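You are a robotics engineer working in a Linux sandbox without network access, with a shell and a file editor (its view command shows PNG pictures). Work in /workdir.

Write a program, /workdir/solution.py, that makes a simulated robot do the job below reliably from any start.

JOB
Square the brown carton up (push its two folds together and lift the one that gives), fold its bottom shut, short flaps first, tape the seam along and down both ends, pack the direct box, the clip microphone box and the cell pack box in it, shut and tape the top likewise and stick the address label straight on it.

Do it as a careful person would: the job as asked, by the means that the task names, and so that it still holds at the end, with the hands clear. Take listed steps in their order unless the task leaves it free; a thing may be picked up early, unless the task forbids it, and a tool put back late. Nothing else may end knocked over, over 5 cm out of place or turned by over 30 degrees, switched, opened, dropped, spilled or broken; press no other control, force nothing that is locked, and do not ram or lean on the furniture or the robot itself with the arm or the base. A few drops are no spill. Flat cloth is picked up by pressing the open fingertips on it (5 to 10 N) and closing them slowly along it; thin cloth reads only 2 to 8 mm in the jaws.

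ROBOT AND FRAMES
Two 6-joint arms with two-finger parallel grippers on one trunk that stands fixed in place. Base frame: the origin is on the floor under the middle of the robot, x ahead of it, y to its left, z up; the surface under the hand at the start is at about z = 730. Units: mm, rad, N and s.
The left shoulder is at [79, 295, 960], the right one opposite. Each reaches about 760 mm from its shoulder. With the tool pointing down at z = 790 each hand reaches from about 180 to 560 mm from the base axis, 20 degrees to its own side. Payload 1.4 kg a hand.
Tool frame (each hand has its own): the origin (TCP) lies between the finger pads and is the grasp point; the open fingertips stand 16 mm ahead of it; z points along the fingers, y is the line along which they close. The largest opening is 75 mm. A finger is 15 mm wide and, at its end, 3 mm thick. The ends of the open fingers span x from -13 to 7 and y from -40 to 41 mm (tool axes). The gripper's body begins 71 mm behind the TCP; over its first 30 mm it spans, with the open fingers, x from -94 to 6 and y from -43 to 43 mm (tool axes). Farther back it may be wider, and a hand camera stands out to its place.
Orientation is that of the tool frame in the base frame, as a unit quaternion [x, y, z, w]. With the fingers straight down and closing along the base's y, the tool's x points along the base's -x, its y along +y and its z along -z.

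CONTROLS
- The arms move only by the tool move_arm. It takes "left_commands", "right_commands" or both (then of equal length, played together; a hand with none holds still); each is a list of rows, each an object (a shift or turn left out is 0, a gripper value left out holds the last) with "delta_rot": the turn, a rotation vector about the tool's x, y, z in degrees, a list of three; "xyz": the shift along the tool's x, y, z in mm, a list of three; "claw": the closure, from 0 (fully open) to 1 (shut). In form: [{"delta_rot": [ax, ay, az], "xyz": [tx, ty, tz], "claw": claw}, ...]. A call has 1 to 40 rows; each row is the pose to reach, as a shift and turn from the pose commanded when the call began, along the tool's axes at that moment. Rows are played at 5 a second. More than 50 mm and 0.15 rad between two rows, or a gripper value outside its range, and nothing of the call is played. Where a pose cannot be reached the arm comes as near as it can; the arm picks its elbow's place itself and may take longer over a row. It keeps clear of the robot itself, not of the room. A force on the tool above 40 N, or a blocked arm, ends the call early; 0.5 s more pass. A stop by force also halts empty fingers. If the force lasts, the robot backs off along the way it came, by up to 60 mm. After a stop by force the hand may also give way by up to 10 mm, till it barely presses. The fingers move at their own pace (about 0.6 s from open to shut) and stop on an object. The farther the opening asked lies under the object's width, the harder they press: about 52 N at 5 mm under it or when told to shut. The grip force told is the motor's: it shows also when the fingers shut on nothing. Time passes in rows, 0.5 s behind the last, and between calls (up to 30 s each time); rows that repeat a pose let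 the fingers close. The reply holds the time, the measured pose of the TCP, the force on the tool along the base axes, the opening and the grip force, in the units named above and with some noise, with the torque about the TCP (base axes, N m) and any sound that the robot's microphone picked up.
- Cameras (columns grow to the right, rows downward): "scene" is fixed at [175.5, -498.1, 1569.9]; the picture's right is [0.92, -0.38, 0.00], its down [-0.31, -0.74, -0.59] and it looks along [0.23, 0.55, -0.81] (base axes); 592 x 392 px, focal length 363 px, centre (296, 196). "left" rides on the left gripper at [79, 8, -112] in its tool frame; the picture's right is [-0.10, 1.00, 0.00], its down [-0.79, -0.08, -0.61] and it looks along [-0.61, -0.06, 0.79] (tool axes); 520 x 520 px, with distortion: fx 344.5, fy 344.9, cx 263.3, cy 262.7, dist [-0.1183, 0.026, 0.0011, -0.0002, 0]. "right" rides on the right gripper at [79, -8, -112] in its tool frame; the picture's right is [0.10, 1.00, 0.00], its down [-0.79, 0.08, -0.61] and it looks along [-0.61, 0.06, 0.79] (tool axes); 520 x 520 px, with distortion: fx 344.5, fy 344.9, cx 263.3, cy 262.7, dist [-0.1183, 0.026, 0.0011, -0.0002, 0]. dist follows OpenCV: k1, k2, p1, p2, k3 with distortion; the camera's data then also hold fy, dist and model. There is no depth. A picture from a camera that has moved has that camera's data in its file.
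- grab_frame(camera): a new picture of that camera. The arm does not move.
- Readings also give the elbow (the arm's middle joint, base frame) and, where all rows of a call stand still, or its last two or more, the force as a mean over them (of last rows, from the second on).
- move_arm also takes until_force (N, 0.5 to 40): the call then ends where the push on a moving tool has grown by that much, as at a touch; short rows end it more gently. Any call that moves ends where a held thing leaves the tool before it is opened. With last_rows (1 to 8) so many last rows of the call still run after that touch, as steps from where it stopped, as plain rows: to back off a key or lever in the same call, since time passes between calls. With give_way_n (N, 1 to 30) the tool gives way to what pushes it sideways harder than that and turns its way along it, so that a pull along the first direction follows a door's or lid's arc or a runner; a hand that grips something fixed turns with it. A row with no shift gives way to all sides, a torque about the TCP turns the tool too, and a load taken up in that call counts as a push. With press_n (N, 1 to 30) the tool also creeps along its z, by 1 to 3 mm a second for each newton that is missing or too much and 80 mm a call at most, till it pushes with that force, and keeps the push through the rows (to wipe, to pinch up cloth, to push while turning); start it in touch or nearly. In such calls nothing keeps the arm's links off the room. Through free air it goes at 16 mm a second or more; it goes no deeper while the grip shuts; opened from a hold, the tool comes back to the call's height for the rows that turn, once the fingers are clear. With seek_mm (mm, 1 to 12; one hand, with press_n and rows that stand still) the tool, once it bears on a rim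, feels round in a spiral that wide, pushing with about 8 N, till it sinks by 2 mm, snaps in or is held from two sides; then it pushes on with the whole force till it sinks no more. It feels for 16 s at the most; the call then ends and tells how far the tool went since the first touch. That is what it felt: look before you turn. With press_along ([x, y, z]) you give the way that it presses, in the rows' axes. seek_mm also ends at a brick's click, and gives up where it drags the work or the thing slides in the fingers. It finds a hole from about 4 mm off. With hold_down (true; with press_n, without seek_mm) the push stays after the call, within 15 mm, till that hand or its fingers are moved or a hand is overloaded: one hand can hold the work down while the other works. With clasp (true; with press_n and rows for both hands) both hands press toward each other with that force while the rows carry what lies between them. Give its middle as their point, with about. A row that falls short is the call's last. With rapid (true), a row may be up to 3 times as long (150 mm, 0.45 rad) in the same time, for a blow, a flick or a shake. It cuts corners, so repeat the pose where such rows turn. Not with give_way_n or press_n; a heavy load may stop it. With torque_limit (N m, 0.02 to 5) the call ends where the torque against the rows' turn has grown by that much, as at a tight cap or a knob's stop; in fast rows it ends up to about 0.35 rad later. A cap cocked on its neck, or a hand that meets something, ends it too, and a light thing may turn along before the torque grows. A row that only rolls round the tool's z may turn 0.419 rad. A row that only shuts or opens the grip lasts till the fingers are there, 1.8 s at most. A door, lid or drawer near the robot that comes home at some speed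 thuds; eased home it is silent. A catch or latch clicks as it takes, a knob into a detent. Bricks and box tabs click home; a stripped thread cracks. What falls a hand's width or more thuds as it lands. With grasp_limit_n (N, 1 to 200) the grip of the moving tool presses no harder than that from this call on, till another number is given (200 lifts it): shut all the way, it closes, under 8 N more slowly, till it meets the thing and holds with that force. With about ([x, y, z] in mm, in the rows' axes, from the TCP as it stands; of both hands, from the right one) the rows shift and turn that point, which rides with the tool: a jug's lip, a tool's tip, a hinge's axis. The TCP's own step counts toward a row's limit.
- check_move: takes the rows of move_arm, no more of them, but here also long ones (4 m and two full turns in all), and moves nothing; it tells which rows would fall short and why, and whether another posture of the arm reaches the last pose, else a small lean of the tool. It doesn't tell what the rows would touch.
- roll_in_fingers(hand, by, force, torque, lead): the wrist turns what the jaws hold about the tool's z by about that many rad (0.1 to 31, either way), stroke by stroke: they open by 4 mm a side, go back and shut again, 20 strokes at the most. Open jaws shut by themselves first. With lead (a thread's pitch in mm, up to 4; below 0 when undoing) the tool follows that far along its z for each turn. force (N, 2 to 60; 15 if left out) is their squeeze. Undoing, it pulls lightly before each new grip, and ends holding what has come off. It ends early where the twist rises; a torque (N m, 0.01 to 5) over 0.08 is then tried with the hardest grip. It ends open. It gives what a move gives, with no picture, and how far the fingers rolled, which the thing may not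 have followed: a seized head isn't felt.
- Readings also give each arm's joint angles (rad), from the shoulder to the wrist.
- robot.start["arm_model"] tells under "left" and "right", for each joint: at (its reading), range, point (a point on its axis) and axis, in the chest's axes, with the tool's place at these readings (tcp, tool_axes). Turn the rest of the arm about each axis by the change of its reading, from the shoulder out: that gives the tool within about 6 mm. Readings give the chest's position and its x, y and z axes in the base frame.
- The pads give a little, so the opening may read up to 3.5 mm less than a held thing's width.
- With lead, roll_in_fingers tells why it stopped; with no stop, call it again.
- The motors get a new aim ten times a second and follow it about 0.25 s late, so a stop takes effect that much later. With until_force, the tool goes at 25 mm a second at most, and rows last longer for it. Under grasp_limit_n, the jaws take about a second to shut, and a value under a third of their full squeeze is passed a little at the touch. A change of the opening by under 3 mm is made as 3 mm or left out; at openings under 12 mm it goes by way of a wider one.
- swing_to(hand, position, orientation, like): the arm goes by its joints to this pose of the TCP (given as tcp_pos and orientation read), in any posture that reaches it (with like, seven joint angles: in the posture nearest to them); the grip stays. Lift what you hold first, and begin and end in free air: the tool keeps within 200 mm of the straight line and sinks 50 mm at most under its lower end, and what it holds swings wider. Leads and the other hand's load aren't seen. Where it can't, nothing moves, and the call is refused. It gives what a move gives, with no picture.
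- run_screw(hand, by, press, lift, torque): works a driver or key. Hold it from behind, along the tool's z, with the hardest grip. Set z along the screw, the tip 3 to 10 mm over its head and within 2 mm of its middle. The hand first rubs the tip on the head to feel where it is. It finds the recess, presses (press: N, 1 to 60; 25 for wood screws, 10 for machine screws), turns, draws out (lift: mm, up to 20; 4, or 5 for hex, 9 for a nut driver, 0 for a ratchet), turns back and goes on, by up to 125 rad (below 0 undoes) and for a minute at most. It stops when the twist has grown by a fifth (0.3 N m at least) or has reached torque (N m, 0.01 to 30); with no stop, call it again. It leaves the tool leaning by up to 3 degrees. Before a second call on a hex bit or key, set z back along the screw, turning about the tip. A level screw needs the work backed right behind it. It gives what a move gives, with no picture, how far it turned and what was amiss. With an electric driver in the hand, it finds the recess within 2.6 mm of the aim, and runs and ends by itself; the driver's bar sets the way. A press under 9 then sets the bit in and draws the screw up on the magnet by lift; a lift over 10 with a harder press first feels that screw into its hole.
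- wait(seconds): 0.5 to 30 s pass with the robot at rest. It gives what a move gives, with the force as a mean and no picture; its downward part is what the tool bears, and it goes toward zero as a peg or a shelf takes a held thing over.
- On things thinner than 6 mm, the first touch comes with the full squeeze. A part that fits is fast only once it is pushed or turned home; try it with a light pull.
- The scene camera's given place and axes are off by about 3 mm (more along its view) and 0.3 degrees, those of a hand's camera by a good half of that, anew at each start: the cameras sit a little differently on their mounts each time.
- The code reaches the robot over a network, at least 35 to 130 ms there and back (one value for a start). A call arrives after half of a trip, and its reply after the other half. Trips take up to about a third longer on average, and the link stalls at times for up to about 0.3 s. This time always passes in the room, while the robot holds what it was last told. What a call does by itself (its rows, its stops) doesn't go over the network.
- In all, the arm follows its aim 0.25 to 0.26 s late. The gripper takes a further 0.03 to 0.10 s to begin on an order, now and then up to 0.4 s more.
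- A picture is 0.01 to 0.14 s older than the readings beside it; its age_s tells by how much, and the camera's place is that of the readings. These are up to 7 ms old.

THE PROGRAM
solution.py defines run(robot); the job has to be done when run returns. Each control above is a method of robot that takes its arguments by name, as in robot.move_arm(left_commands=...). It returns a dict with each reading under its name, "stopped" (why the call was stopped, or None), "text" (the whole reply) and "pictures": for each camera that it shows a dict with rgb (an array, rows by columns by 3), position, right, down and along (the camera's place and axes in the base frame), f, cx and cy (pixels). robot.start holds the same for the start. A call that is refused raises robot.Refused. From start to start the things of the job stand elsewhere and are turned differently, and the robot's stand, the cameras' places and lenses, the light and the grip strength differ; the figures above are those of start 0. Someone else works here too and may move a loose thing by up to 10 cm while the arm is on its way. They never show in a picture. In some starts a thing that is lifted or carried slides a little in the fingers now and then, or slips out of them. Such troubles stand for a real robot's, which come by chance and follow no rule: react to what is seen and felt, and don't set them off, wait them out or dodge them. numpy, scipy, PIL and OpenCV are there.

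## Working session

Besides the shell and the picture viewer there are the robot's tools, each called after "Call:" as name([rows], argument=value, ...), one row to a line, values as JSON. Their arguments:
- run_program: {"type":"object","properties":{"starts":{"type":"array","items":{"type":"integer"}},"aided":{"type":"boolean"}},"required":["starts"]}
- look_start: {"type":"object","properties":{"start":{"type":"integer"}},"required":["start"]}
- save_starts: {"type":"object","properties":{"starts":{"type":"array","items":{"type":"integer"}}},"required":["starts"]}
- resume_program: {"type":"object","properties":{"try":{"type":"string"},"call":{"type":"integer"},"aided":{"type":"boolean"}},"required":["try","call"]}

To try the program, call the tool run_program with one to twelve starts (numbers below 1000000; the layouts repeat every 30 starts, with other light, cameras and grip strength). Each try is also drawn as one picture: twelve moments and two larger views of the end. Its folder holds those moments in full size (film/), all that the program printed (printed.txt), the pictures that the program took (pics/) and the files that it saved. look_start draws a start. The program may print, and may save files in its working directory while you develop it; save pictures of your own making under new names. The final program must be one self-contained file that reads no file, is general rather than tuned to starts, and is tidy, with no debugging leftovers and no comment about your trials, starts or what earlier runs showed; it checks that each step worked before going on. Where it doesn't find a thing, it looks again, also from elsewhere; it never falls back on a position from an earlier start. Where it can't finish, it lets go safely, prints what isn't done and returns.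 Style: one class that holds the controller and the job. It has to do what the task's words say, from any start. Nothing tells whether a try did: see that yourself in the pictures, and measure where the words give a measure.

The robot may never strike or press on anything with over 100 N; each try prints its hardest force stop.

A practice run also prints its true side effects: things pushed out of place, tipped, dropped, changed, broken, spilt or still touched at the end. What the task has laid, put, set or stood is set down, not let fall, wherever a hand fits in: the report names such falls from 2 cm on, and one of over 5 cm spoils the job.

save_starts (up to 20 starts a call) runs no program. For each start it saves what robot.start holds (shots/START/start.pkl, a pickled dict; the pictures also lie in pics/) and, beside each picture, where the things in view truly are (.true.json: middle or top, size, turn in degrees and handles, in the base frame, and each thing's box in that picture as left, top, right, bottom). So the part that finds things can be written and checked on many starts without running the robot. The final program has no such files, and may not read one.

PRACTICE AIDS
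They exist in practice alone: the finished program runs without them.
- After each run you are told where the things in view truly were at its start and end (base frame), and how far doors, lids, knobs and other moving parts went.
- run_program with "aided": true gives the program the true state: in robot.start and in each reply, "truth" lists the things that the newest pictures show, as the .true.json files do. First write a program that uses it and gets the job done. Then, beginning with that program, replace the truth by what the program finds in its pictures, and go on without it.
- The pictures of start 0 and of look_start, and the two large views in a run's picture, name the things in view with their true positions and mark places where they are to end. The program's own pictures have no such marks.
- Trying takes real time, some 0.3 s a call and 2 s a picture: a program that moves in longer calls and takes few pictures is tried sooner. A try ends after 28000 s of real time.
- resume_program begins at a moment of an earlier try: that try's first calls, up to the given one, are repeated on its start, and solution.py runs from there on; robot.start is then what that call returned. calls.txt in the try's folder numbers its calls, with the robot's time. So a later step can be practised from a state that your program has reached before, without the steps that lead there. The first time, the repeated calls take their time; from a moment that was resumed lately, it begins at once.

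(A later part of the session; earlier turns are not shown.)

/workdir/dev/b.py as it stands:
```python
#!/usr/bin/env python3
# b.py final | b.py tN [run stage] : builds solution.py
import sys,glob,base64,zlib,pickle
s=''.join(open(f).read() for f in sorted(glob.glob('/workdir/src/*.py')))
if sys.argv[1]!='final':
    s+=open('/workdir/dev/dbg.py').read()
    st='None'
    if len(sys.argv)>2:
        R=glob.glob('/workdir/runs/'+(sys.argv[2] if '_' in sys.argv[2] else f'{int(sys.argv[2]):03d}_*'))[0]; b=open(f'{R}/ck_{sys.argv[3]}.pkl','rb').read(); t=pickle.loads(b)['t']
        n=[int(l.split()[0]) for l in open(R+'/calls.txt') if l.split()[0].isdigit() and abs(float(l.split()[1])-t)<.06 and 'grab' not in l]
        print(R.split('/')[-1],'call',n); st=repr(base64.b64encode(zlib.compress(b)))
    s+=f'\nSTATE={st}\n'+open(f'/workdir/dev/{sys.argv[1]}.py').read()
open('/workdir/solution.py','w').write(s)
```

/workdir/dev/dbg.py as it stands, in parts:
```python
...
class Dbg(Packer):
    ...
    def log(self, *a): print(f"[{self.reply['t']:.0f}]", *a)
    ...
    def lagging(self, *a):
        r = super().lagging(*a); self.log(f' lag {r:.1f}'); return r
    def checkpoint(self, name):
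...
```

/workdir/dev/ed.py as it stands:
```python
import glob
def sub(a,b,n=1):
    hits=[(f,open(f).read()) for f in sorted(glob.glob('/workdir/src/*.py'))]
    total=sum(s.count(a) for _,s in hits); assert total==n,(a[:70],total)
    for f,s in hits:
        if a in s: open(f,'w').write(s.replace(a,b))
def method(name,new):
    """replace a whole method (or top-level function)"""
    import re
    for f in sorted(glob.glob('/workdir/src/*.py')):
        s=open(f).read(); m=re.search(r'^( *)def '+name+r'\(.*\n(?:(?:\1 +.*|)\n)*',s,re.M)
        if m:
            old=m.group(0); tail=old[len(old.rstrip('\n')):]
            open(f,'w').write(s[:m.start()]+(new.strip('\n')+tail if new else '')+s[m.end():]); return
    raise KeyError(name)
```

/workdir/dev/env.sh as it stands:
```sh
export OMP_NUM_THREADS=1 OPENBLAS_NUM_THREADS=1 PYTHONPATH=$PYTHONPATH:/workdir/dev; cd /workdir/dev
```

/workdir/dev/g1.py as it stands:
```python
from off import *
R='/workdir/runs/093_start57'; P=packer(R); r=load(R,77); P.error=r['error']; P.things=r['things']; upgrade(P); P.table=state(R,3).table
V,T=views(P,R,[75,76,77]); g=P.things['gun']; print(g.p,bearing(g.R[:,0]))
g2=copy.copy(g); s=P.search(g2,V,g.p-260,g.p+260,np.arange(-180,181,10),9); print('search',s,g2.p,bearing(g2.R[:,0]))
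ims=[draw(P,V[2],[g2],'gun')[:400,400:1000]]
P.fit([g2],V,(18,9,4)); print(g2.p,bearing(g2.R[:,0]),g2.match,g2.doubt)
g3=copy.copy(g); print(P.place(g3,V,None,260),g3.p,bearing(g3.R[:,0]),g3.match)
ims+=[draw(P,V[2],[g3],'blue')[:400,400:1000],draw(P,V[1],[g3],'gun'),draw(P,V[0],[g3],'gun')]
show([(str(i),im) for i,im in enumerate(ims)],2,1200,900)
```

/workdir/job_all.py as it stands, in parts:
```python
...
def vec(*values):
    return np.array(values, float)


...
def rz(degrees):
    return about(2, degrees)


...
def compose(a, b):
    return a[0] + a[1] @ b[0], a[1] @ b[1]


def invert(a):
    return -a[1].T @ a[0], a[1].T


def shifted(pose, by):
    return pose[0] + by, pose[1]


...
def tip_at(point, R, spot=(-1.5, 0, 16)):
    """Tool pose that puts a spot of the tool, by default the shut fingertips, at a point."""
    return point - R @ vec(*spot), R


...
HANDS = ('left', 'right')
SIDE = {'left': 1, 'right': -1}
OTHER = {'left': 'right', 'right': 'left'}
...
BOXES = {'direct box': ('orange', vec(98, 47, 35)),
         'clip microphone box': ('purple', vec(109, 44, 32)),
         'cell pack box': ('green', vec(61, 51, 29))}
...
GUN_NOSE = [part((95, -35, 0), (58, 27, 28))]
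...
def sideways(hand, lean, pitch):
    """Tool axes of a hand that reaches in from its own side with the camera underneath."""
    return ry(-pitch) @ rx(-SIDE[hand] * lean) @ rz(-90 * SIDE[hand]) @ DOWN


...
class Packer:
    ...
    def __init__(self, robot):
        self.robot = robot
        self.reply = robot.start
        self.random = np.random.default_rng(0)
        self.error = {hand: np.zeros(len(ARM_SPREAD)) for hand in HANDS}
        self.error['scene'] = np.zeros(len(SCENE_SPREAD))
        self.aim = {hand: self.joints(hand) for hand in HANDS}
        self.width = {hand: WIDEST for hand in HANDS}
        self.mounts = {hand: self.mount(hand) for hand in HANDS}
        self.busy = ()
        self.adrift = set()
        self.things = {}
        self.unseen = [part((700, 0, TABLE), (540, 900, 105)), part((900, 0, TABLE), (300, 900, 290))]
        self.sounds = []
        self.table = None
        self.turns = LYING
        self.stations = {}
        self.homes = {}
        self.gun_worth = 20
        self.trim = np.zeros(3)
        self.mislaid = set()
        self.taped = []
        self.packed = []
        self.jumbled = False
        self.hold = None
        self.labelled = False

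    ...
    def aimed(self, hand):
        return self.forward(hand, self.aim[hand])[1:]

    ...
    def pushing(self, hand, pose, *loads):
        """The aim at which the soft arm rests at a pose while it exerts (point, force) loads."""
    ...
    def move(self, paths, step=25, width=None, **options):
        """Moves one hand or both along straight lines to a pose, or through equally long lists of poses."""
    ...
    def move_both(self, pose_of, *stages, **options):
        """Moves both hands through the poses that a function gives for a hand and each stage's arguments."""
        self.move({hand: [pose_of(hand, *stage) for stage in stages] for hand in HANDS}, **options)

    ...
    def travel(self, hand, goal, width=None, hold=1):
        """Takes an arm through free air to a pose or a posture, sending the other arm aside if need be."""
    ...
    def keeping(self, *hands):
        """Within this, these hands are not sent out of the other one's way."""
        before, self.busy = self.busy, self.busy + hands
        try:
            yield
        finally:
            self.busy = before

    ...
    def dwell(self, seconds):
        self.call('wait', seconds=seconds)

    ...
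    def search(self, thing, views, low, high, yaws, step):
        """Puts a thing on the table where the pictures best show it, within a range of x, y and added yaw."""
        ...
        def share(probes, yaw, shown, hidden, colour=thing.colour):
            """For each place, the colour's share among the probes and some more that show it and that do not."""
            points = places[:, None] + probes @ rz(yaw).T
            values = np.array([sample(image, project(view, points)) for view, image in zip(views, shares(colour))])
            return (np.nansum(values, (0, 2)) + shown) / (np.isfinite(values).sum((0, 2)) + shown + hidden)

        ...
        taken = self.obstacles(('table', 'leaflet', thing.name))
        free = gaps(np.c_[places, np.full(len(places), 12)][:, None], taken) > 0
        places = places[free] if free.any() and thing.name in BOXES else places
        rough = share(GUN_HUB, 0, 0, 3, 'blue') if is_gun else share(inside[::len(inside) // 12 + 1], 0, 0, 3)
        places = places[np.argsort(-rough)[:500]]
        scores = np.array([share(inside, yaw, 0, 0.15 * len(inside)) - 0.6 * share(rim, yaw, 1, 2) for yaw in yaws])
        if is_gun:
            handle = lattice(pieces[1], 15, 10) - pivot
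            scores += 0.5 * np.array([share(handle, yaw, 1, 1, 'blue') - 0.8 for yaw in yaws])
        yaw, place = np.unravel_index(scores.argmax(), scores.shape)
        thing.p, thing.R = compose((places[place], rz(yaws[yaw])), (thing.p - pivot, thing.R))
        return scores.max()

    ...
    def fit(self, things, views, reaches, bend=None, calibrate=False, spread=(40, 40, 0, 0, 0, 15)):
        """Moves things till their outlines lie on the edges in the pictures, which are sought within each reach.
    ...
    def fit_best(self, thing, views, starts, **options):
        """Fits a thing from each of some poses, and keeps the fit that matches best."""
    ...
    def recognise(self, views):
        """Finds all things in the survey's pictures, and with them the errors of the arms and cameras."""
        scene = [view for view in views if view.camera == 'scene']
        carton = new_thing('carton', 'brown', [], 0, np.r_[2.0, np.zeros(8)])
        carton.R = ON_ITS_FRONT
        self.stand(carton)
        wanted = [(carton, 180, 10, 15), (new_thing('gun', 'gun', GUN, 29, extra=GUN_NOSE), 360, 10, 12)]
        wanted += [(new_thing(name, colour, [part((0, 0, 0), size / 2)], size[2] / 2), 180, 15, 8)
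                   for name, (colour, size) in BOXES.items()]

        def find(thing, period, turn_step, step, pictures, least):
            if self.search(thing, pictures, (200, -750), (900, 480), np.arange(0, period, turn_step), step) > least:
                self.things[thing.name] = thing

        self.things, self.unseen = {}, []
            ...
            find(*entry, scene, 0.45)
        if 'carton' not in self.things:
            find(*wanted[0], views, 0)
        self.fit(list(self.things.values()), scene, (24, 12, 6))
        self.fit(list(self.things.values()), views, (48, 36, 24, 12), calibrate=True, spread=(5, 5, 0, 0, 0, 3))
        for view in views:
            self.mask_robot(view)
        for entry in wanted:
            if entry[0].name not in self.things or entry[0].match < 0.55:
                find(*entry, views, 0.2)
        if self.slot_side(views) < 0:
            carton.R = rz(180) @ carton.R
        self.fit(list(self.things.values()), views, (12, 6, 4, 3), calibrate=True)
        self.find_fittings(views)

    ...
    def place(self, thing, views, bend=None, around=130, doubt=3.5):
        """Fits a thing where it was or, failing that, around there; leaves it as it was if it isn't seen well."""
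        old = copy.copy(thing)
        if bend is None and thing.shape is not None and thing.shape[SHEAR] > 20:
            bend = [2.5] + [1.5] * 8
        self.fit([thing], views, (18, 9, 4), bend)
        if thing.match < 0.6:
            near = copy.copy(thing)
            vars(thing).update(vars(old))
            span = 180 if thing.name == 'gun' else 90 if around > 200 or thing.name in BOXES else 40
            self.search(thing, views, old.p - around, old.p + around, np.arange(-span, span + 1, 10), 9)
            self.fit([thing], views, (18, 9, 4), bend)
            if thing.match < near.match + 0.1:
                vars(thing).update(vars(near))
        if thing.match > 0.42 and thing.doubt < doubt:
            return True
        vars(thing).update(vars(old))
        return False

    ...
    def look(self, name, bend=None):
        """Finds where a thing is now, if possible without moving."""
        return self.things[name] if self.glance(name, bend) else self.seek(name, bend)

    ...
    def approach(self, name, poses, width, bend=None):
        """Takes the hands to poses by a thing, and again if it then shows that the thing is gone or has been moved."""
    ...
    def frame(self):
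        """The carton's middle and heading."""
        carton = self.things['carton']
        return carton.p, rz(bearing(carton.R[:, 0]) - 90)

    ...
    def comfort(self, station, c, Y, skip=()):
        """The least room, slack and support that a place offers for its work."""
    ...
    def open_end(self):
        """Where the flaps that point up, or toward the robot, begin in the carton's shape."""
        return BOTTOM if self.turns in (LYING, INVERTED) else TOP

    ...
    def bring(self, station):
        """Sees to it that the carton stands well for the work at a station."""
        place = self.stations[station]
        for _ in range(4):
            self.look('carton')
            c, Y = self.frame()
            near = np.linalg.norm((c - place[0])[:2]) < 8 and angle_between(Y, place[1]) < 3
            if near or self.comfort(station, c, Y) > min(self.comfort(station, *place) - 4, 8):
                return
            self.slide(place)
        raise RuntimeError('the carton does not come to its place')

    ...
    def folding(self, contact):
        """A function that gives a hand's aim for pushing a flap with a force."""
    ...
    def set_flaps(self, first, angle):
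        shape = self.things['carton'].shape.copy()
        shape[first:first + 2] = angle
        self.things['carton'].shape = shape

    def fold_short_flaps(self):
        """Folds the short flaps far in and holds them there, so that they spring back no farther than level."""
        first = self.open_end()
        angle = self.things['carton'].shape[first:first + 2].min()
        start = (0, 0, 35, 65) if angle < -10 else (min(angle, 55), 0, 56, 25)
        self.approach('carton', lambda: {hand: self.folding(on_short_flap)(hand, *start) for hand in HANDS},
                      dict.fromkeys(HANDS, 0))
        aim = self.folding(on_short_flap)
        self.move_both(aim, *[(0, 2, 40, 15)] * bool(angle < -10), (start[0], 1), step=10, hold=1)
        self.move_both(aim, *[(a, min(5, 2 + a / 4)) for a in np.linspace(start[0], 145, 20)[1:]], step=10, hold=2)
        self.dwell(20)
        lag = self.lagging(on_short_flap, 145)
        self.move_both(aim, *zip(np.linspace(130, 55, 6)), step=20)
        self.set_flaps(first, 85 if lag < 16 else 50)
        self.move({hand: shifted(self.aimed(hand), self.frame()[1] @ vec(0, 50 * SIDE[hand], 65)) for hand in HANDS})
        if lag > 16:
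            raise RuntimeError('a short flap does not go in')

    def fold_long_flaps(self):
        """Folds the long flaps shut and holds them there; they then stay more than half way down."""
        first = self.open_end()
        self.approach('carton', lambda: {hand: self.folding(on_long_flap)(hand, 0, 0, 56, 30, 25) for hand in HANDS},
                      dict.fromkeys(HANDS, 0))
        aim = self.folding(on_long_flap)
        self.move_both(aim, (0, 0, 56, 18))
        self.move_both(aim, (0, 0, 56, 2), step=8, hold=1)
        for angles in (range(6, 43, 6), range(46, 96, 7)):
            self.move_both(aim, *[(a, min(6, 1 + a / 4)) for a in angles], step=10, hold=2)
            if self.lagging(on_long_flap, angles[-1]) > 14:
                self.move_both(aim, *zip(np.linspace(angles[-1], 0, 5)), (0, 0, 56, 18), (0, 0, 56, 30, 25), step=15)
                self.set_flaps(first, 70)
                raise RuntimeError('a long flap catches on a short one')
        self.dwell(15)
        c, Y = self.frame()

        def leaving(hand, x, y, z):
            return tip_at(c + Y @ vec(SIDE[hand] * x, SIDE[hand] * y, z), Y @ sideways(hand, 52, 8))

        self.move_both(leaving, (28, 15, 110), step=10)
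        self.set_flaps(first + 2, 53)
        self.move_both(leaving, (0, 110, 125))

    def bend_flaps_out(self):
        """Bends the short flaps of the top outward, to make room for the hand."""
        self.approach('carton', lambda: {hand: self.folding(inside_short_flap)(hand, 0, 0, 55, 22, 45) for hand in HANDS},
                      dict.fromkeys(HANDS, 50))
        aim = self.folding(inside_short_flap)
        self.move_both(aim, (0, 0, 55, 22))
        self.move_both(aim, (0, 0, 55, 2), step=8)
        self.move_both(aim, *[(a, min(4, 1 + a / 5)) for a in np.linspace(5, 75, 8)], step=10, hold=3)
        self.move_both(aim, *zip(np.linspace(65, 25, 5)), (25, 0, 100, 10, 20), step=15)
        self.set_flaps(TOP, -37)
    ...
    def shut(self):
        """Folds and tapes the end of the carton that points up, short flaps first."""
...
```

View /workdir/view/a.png

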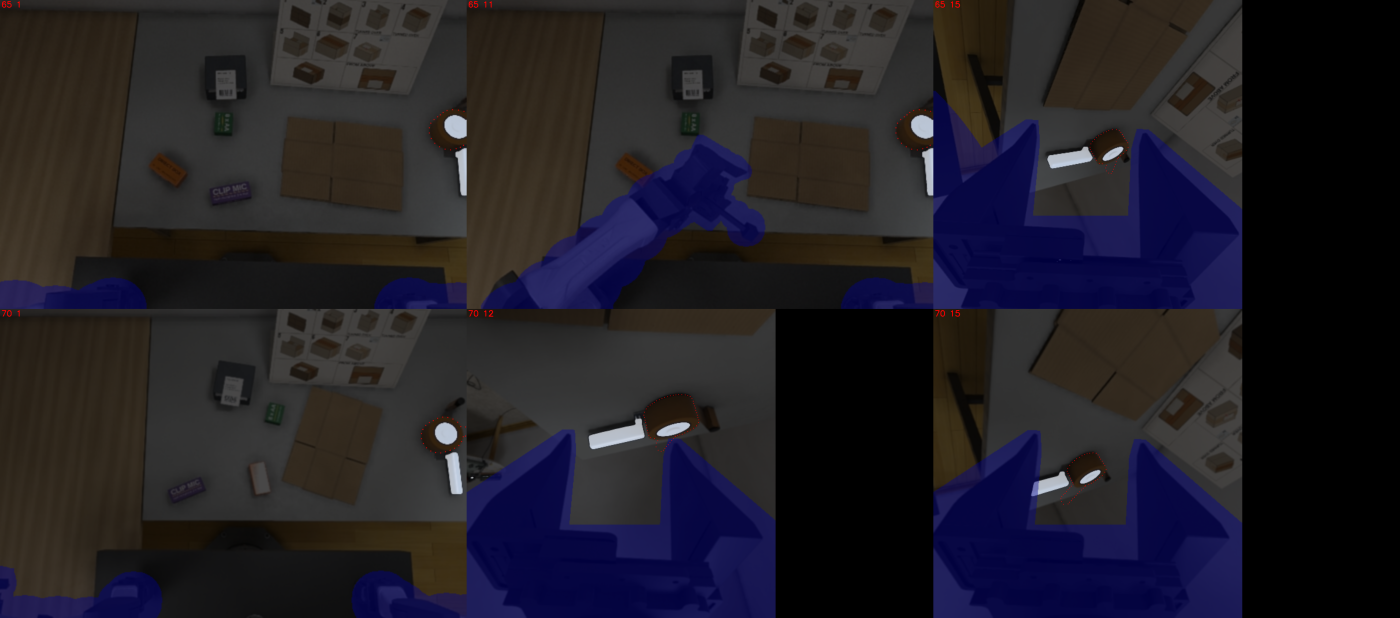

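```bash
. /workdir/dev/env.sh; cat > e4.py <<'E'
from ed import *
sub("scores += 0.5 * np.array([share(handle, yaw, 1, 1, 'blue') - 0.8 for yaw in yaws])","scores += np.array([share(handle, yaw, 0, 5, 'blue') - 0.4 for yaw in yaws])")
sub("extra=GUN_NOSE), 360, 10, 12)]","extra=GUN_NOSE), 360, 5, 10)]")
sub('''            if entry[0].name not in self.things or entry[0].match < 0.55:
                find(*entry, views, 0.2)
''','''            thing = entry[0]
            if thing.name not in self.things or thing.match < 0.55 or thing.name == 'gun':
                find(*entry, views, 0.2)
            if thing.name in BOXES:
                self.fit_best(thing, views, [(thing.p, rz(yaw) @ thing.R) for yaw in (0, 90)])
''')
sub('''            self.search(thing, views, old.p - around, old.p + around, np.arange(-span, span + 1, 10), 9)
            self.fit([thing], views, (18, 9, 4), bend)
''','''            self.search(thing, views, old.p - around, old.p + around, np.arange(-span, span + 1, 8), 9)
            yaws = (0, 90) if thing.name in BOXES else (0,)
            self.fit_best(thing, views, [(thing.p, rz(yaw) @ thing.R) for yaw in yaws], bend=bend)
''')
E
python3 e4.py; python3 g1.py; (time python3 o1.py 'S_*') 2>&1 | sed -E 's/ fe.*di/ di/; s/ T\[.*//' | cut -c1-200 | tail -34; tail -22 ../runs/093_start70/log.txt | grep -v carton | cut -c1-140;  tail -22 ../runs/089_start65/log.txt | grep -v carton | cut -c1-140
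```

```text
[ 429.8 -331.7  759. ] -79.90620478860471
search 0.19159050357208562 [ 530.3 -626.6  759. ] 50.093795211395296
[ 518.1 -628.8  759. ] 54.75257996086863 0.8412698412698413 2.1084494133744505
True [ 518.1 -628.8  759. ] 54.73613031528054 0.8412698412698413
 30 21s C[-4.1 2.8]-.2/.96 gu[-4 4]-1/.8 di[-2 3]0/.9 cl[-2 4]-0/1.0 ce[-3 4]-1/1.0
 36 20s C[-1.2 -.8]-.5/.96 gu[-13  0]-1/.7 di[-9 1]-1/.9 cl[-9 1]-0/1.0 ce[-8 -0]-0/1.0
 44 26s C[.9 .8]-.2/.93 gu[-0 3]-0/.6 di[2 -0]-1/.8 cl[1 1]1/.8 ce[1 1]-0/1.0
 46 20s C[-9 -.6]-.3/.94 gu[-11  2]-0/.7 di[-8 -0]-0/1.0 cl[-8 -1]0/.9 ce[-8 -0]0/.9
 47 21s C[3.6 -.2].1/.97 gu[3 -1]-1/.7 di[4 -1]1/.9 cl[4 -1]0/.9 ce[3 -2]-0/1.0
 49 20s C[-3.5 .6]-.4/.91 gu[-6 4]-0/.8 di[-4 1]-1/1.0 cl[-2 2]0/1.0 ce[-5 1]0/.9
 51 20s C[6.6 .7]-.0/.96 gu[6 3]-0/.8 di[6 2]-0/1.0 cl[6 1]-0/.9 ce[6 2]0/.9
 52 20s C[-5.7 1.8].1/.91 gu[-5 3]-0/.8 di[-6 4]0/.9 cl[-5 2]0/.9 ce[-6 2]0/1.0
 53 20s C[.2 .2]-.1/.90 gu[1 1]1/.8 di[0 0]-0/.9 cl[-0 1]-0/1.0 ce[-1 1]-0/.9
 54 19s C[-4.8 3.6].2/.93 gu[-5 2]-0/.8 di[-6 3]0/.9 cl[-5 4]0/1.0 ce[-6 4]0/.9
 56 19s C[-2.3 -1.3].1/.95 gu[-2 -1]0/.8 di[-1 -1]1/.9 cl[0 -1]1/1.0 ce[1 -0]-2/.9
 57 21s C[1.2 -1.4]-.0/.87 gu[-0 0]1/.8 di[1 -1]-1/.8 cl[1 -1]0/.9 ce[1 -1]-0/1.0
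 58 22s C[-0  .7]-.0/.97 gu[1 -1]-1/.8 di[-2 1]0/1.0 cl[-1 2]0/.9 ce[-1 2]0/1.0
 59 22s C[-3.2 -2.1]-.2/.96 gu[-3 -2]0/.8 di[-2 -1]-0/.8 cl[-1 -1]-1/1.0 ce[-3 -2]-0/1.0
 61 20s C[-3.2 0 ]-.0/.91 gu[-5 -0]-1/.8 di[-4 0]-0/.9 cl[-4 -0]-0/1.0 ce[-4 0]-1/.9
 62 20s C[4.2 2.1].3/.90 gu[5 3]-0/.8 di[4 2]0/.9 cl[4 2]1/.9 ce[4 3]0/1.0
 63 20s C[-7 -2.2]-.2/.89 gu[-8 1]-0/.8 di[-6 0]-0/.9 cl[-6 -0]1/.9 ce[-6 0]0/.9
 64 20s C[3.1 -3.2]-.0/.90 gu[4 -4]-1/.8 di[2 -2]0/.9 cl[2 -0]0/1.0 ce[3 -2]0/.9
 65 20s C[-.4 -1.1]-.1/.96 gu[-1 1]-0/.7 di[2 -1]-0/.9 cl[1 0]-1/1.0 ce[1 -1]-1/.9
 67 21s C[-.9 2 ]-.0/.96 gu[-2 3]-0/.8 di[-1 3]0/.9 cl[-1 3]0/1.0 ce[-1 3]0/1.0
 68 19s C[-6.2 -3.7]-.4/.95 gu[-7 -3]-1/.8 di[-5 -2]-1/.9 cl[-4 -2]-1/.9 ce[-5 -3]-0/1.0
 69 19s C[2.2 -2.2]-.2/.95 gu[1 -1]-1/.8 di[3 -1]0/.9 cl[3 -2]0/1.0 ce[3 -2]-0/.9
 70 21s C[2.3 3.2].1/.93 gu[1 4]0/.8 di[1 4]0/.8 cl[1 5]-0/.9 ce[2 3]-0/.9
 71 19s C[-1.5 .7].1/.89 gu[-3 4]-1/.8 di[-1 1]0/.9 cl[-1 2]0/1.0 ce[-1 2]1/1.0
 72 22s C[2.6 -3.6]-.0/.95 gu[2 -5]0/.8 di[2 -2]0/1.0 cl[2 -3]-0/.8 ce[2 -3]0/.8
 73 22s C[-3.8 .4]-.1/.96 gu[-3 1]0/.8 di[-3 2]-0/.9 cl[-3 1]1/.9 ce[-4 1]0/1.0
 75 19s C[-.2 -4.6]-.1/.92 gu[-1 -2]-1/.8 di[-0 -3]0/1.0 cl[1 -3]-1/1.0 ce[0 -4]-0/1.0
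 78 19s C[-7.8 2.8].3/.92 gu[-6 6]0/.8 di[-8 3]1/.9 cl[-10  5]1/.9 ce[-9 4]0/.9
 80 19s C[.8 -.9]-.0/.98 gu[2 -1]-0/.8 di[1 1]0/.9 cl[1 -1]-1/.8 ce[1 1]-0/.9
 85 20s C[3.1 .3].1/.96 gu[3 -1]-0/.8 di[3 1]-0/.9 cl[4 1]-0/.9 ce[3 1]0/1.0

real	5m12.124s
user	10m4.227s
sys	0m4.807s
[1495] fold_short_flaps
[1534]  lag 14.4
[1538] fold_long_flaps
[1548]  lag 23.9
[1551] TROUBLE a long flap catches on a short one ['shut', 'f', 'fold_long_flaps']
Trying to shut and tape the top: a long flap catches on a short one.
[1565] == 8 put the tape gun back cpu63
[1568] take right gun
[1578]  grip gun v294 m0.67 d2.9 by(0 0 0) 0deg (385 -593 792) e(-2 2 1)
[1578] set_down right (459 -596 759)
[1580]  grip gun v295 m0.95 d2.8 by(0 0 0) 0deg (458 -595 791) e(1 0 0)
[1587] drag gun
[1600] views_around
[1604]  see gun r302,s303 ok m0.64 d1.0 (517 -647 759)
[1604] views_around
Not done: shut and tape the top; stick the label on.
[1610] end cpu64 {'tape': '(413 -137 -3)', 'pack': '(410 45 0)', 'square': '(449 -133 0)'}
{'centre': [647.0, 62.0, 805.0], 'yaw': -100.0, 'tilt': 0, 'foot_top_z': [804.0, 806.0]}
[1098]  grip gun v194 m0.95 d4.2 by(0 0 0) 0deg (360 -533 790) e(-2 -3 1)
[1104] == 7 stick the label on cpu56
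[1107] pick_label
[1124] lay_label
[1170] views_around
The label is 1 degrees off the line of the seam.
[1186] == 8 put the tape gun back cpu58
[1191] views_around
[1195] take right gun
[1205]  grip gun v214 m0.89 d2.7 by(0 0 0) 0deg (364 -536 790) e(-3 -3 1)
[1205] set_down right (517 -552 759)
[1208]  grip gun v215 m0.84 d4.0 by(0 0 0) 0deg (517 -554 792) e(0 -5 -1)
[1214] drag gun
[1226] views_around
[1232]  see gun r222,s223 ok m0.53 d1.7 (587 -589 759)
[1232] views_around
[1239] end cpu59 {'tape': '(428 -110 -1)', 'pack': '(410 45 0)', 'square': '(440 -82 8)'}
{'centre': [396.0, -110.0, 835.0], 'yaw': 178.0, 'tilt': 0, 'foot_top_z': [835.0, 836.0]}
```

```bash
cd /workdir/runs; python3 - <<'E'
import glob,re
S=[];L=[]
for f in sorted(glob.glob('08[5-9]*/log.txt')+glob.glob('09*/log.txt')):
    t=open(f).read().split('\n')
    for i,l in enumerate(t):
        if l.endswith('fold_long_flaps') or l.endswith('fold_short_flaps'):
            lags=[];ang=None
            for m in t[i+1:i+14]:
                if ' lag ' in m: lags.append(float(m.split()[-1]))
                elif re.search(r'fold_(long|short)_flaps$',m) and not lags: break
                elif lags and ' a8' in m or lags and ' a9' in m: ang=m.split()[-2:]; break
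            if lags: (L if 'long' in l else S).append((lags,f[:11].replace('_start','_'),ang))
print('long first ',sorted(round(a[0][0]) for a in L))
print('long second',sorted(round(a[0][1]) for a in L if len(a[0])>1))
print([a for a in L if len(a[0])>1 and a[0][1]>6.5])
print('short',sorted(round(a[0][0]) for a in S))
print([(a[0][0],a[1],a[2] and a[2][1]) for a in S if 3<a[0][0]<16][:40])
E
```

```text
long first  [-1, -1, -1, -1, -1, -1, -1, -1, 0, 0, 0, 0, 0, 0, 0, 0, 0, 0, 0, 0, 0, 0, 1, 1, 1, 1, 1, 1, 1, 1, 1, 1, 1, 1, 1, 1, 1, 1, 1, 1, 2, 2, 2, 2, 2, 2, 2, 2, 2, 2, 2, 3, 3, 3, 3, 12, 12, 13, 13, 14, 15, 15, 15, 15, 15, 15, 16, 16, 16, 16, 16, 24, 24, 25, 25, 26, 27, 27, 27, 27]
long second [-1, -1, -1, 0, 0, 0, 0, 0, 0, 0, 0, 0, 0, 0, 0, 0, 1, 1, 1, 1, 1, 1, 1, 1, 1, 1, 1, 1, 1, 1, 1, 1, 1, 1, 1, 1, 2, 2, 2, 2, 2, 2, 2, 2, 2, 2, 2, 2, 2, 3, 3, 3, 3, 3, 3, 3, 4, 14]
[([12.5, 14.0], '093_69', ['b?/?/?/?', 't90/87/52/29'])]
short [-7, -6, -6, -6, -6, -6, -6, -6, -6, -6, -6, -6, -6, -6, -5, -5, -5, -5, -5, -5, -5, -5, -5, -5, -5, -5, -5, -5, -5, -4, -4, -4, -4, -4, -4, -4, -4, -4, -4, -4, -4, -4, -4, -4, -4, -4, -4, -4, -3, -3, -3, -3, -3, -3, -3, -2, 0, 3, 3, 4, 5, 5, 8, 8, 10, 11, 11, 11, 11, 11, 11, 11, 13, 14, 14, 14, 14, 14, 15, 15, 16, 24, 24, 25, 25, 26, 29, 30, 30, 30, 30, 30, 30, 30, 30, 30]
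[(5.3, '093_58', 't80/87/-1/0'), (7.8, '093_59', 't90/80/-1/0'), (10.8, '093_59', 't91/80/10/9'), (10.8, '093_59', 't91/80/10/9'), (10.6, '093_59', 't91/80/10/9'), (10.9, '093_59', 't91/80/10/9'), (10.7, '093_59', 't91/80/10/9'), (11.2, '093_59', 't91/80/10/9'), (10.4, '093_59', 't91/80/10/9'), (11.0, '093_59', 't91/80/10/9'), (7.7, '093_69', 't90/80/-1/0'), (14.5, '093_70', 't74/89/-1/0'), (15.6, '093_70', 't74/89/2/7'), (13.2, '093_70', 't74/89/1/7'), (13.9, '093_70', 't74/89/2/8'), (15.1, '093_70', 't74/89/2/8'), (14.4, '093_70', 't74/89/2/8'), (14.8, '093_70', 't74/89/2/8'), (13.7, '093_70', 't74/89/1/8'), (14.4, '093_70', 't74/89/2/8'), (4.7, '093_72', 't81/87/-1/0'), (4.4, '093_72', 't81/87/3/12'), (3.1, '093_72', 't81/87/4/13')]
```

```bash
. /workdir/dev/env.sh; cat > e5.py <<'E'
from ed import *
method('folding','''    def folding(self, contact, ahead=0):
        """A function that gives a hand's aim for pushing a flap with a force."""
        c, Y = self.frame()

        def aim(hand, angle, force=0, radius=56, out=0, up=0):
            pose, point, way = contact(hand, c + Y @ vec(ahead, 0, up), Y, angle, radius, out)
            return self.pushing(hand, pose, (point, force * way))
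        return aim
''')
method('lagging','''    def lagging(self, hand, contact, angle):
        """How far a hand has stayed short of a flap's place at an angle."""
        pose, point, way = contact(hand, *self.frame(), angle)
        return (point - compose(self.pose(hand), compose(invert(pose), (point, pose[1])))[0]) @ way
''')
sub('''        lag = self.lagging(on_short_flap, 145)
        self.move_both(aim, *zip(np.linspace(130, 55, 6)), step=20)
        self.set_flaps(first, 85 if lag < 16 else 50)
        self.move({hand: shifted(self.aimed(hand), self.frame()[1] @ vec(0, 50 * SIDE[hand], 65)) for hand in HANDS})
        if lag > 16:
            raise RuntimeError('a short flap does not go in')
''','''        lags = vec(*[self.lagging(hand, on_short_flap, 145) for hand in HANDS])
        self.move_both(aim, *zip(np.linspace(130, 55, 6)), step=20)
        self.springy = HANDS[lags.argmax()] if lags.max() > 1 else None
        self.set_flaps(first, 85 if lags.min() < 7 else 60)
        self.leave_short_flaps(HANDS)
        if lags.min() >= 7:
            raise RuntimeError('the short flaps do not go in')

    def leave_short_flaps(self, hands):
        self.move({hand: shifted(self.aimed(hand), self.frame()[1] @ vec(0, 50 * SIDE[hand], 65)) for hand in hands})

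    def push_long_flaps(self, *hands):
        """Pushes these hands' long flaps shut."""
        aim = self.folding(on_long_flap)

        def play(*stages, **options):
            self.move({hand: [aim(hand, *stage) for stage in stages] for hand in hands}, **options)

        play((0, 0, 56, 18))
        play((0, 0, 56, 2), step=8, hold=1)
        for angles in (range(6, 43, 6), range(46, 96, 7)):
            play(*[(a, min(6, 1 + a / 4)) for a in angles], step=10, hold=2)
            if max(self.lagging(hand, on_long_flap, angles[-1]) for hand in hands) > 8:
                play(*zip(np.linspace(angles[-1], 0, 5)), (0, 0, 56, 18), (0, 0, 56, 30, 25), step=15)
                self.set_flaps(self.open_end(), 70)
                raise RuntimeError('a long flap catches on a short one')
''')
method('fold_long_flaps','''    def fold_long_flaps(self):
        """Folds the long flaps shut and holds them there; they then stay more than half way down.

        A short flap that has sprung back too far is held down till the first long flap lies on it.
        """
        holder = self.springy

        def beside(hand):
            return self.folding(on_long_flap)(hand, 0, 0, 56, 30, 25)

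        def on_short(*stage):
            return self.folding(on_short_flap, 27 * SIDE[holder] - 8)(holder, *stage)

        self.approach('carton', lambda: {hand: on_short(50, 0, 56, 30) if hand == holder else beside(hand)
                                         for hand in HANDS}, dict.fromkeys(HANDS, 0))
        if holder:
            self.move({holder: [on_short(a, a / 20) for a in range(50, 101, 10)]}, step=10, hold=1)
            self.push_long_flaps(OTHER[holder])
            self.move({holder: on_short(70, 0, 56, 5)}, step=10)
            self.leave_short_flaps([holder])
            with self.keeping(OTHER[holder]):
                self.travel(holder, beside(holder), hold=2)
        self.push_long_flaps(*[holder] if holder else HANDS)
        self.dwell(15)
        c, Y = self.frame()

        def leaving(hand, x, y, z):
            return tip_at(c + Y @ vec(SIDE[hand] * x, SIDE[hand] * y, z), Y @ sideways(hand, 52, 8))

        self.move_both(leaving, (28, 15, 110), step=10)
        self.set_flaps(self.open_end() + 2, 53)
        self.move_both(leaving, (0, 110, 125))
''')
sub('''        self.jumbled = False
''','''        self.jumbled = False
        self.springy = None
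''')
sub('''        for _ in range(4):
            self.look('carton')
            c, Y = self.frame()
            near =''','''        for allowance in (0, 0, 4, 8):
            self.look('carton')
            c, Y = self.frame()
            near =''')
sub("if near or self.comfort(station, c, Y) > min(self.comfort(station, *place) - 4, 8):","if near or self.comfort(station, c, Y) > min(self.comfort(station, *place) - 4, 8) - allowance:")
E
python3 e5.py; sed -i "s/r = super().lagging(\*a); self.log(f' lag {r:.1f}'); return r/r = super().lagging(*a); a[0] == 'left' and r < 1 or self.log(f' lag {a[0][0]} {r:.1f}'); return r/" dbg.py
grep -n "lagging\|folding\|fold_long" dry2.py dry.py 2>/dev/null | head; cat t2.py; cd ..; python3 dev/b.py t5 093_start70 6
```

```text
dry2.py:5:STAGES='take set_down drag raise_fold overfold square tip_by_flap tip_by_clasp slide fold_short_flaps fold_long_flaps bend_flaps_out hold_flaps lay_tape tape pack_box pick_label lay_label label'.split()
dry2.py:44:    def lagging(self,*a): return 0
def run(robot):
    d = main(robot)
    try: d.work()
    except SystemExit: pass
    d.log('end', f'cpu{time.process_time():.0f}', {k: fmt(np.r_[v[0][:2], bearing(v[1][:, 0])]) for k, v in d.stations.items()})
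    t = d.truth.get('address label'); print(t and {k: t.get(k) for k in ('centre', 'yaw', 'tilt', 'foot_top_z')})
093_start70 call [441]
```

```bash
cd /workdir; ls; wc -l src/*.py solution.py; ls runs | tail -20
```

```text
dev
job_all.py
last
pics
runs
shots
solution.py
src
src_bak1
src_bak2
src_bak3
start0
view
   305 src/a_geometry.py
    94 src/a_pictures.py
   129 src/a_poses.py
   369 src/b_motion.py
   434 src/c_vision.py
   169 src/d_stations.py
   408 src/e_handling.py
   341 src/f_carton.py
   120 src/g_tape.py
   177 src/h_pack.py
    81 src/i_work.py
     4 src/z_run.py
  2748 solution.py
  5379 total
S_start56
S_start57
S_start58
S_start59
S_start61
S_start62
S_start63
S_start64
S_start65
S_start67
S_start68
S_start69
S_start70
S_start71
S_start72
S_start73
S_start75
S_start78
S_start80
S_start85
```

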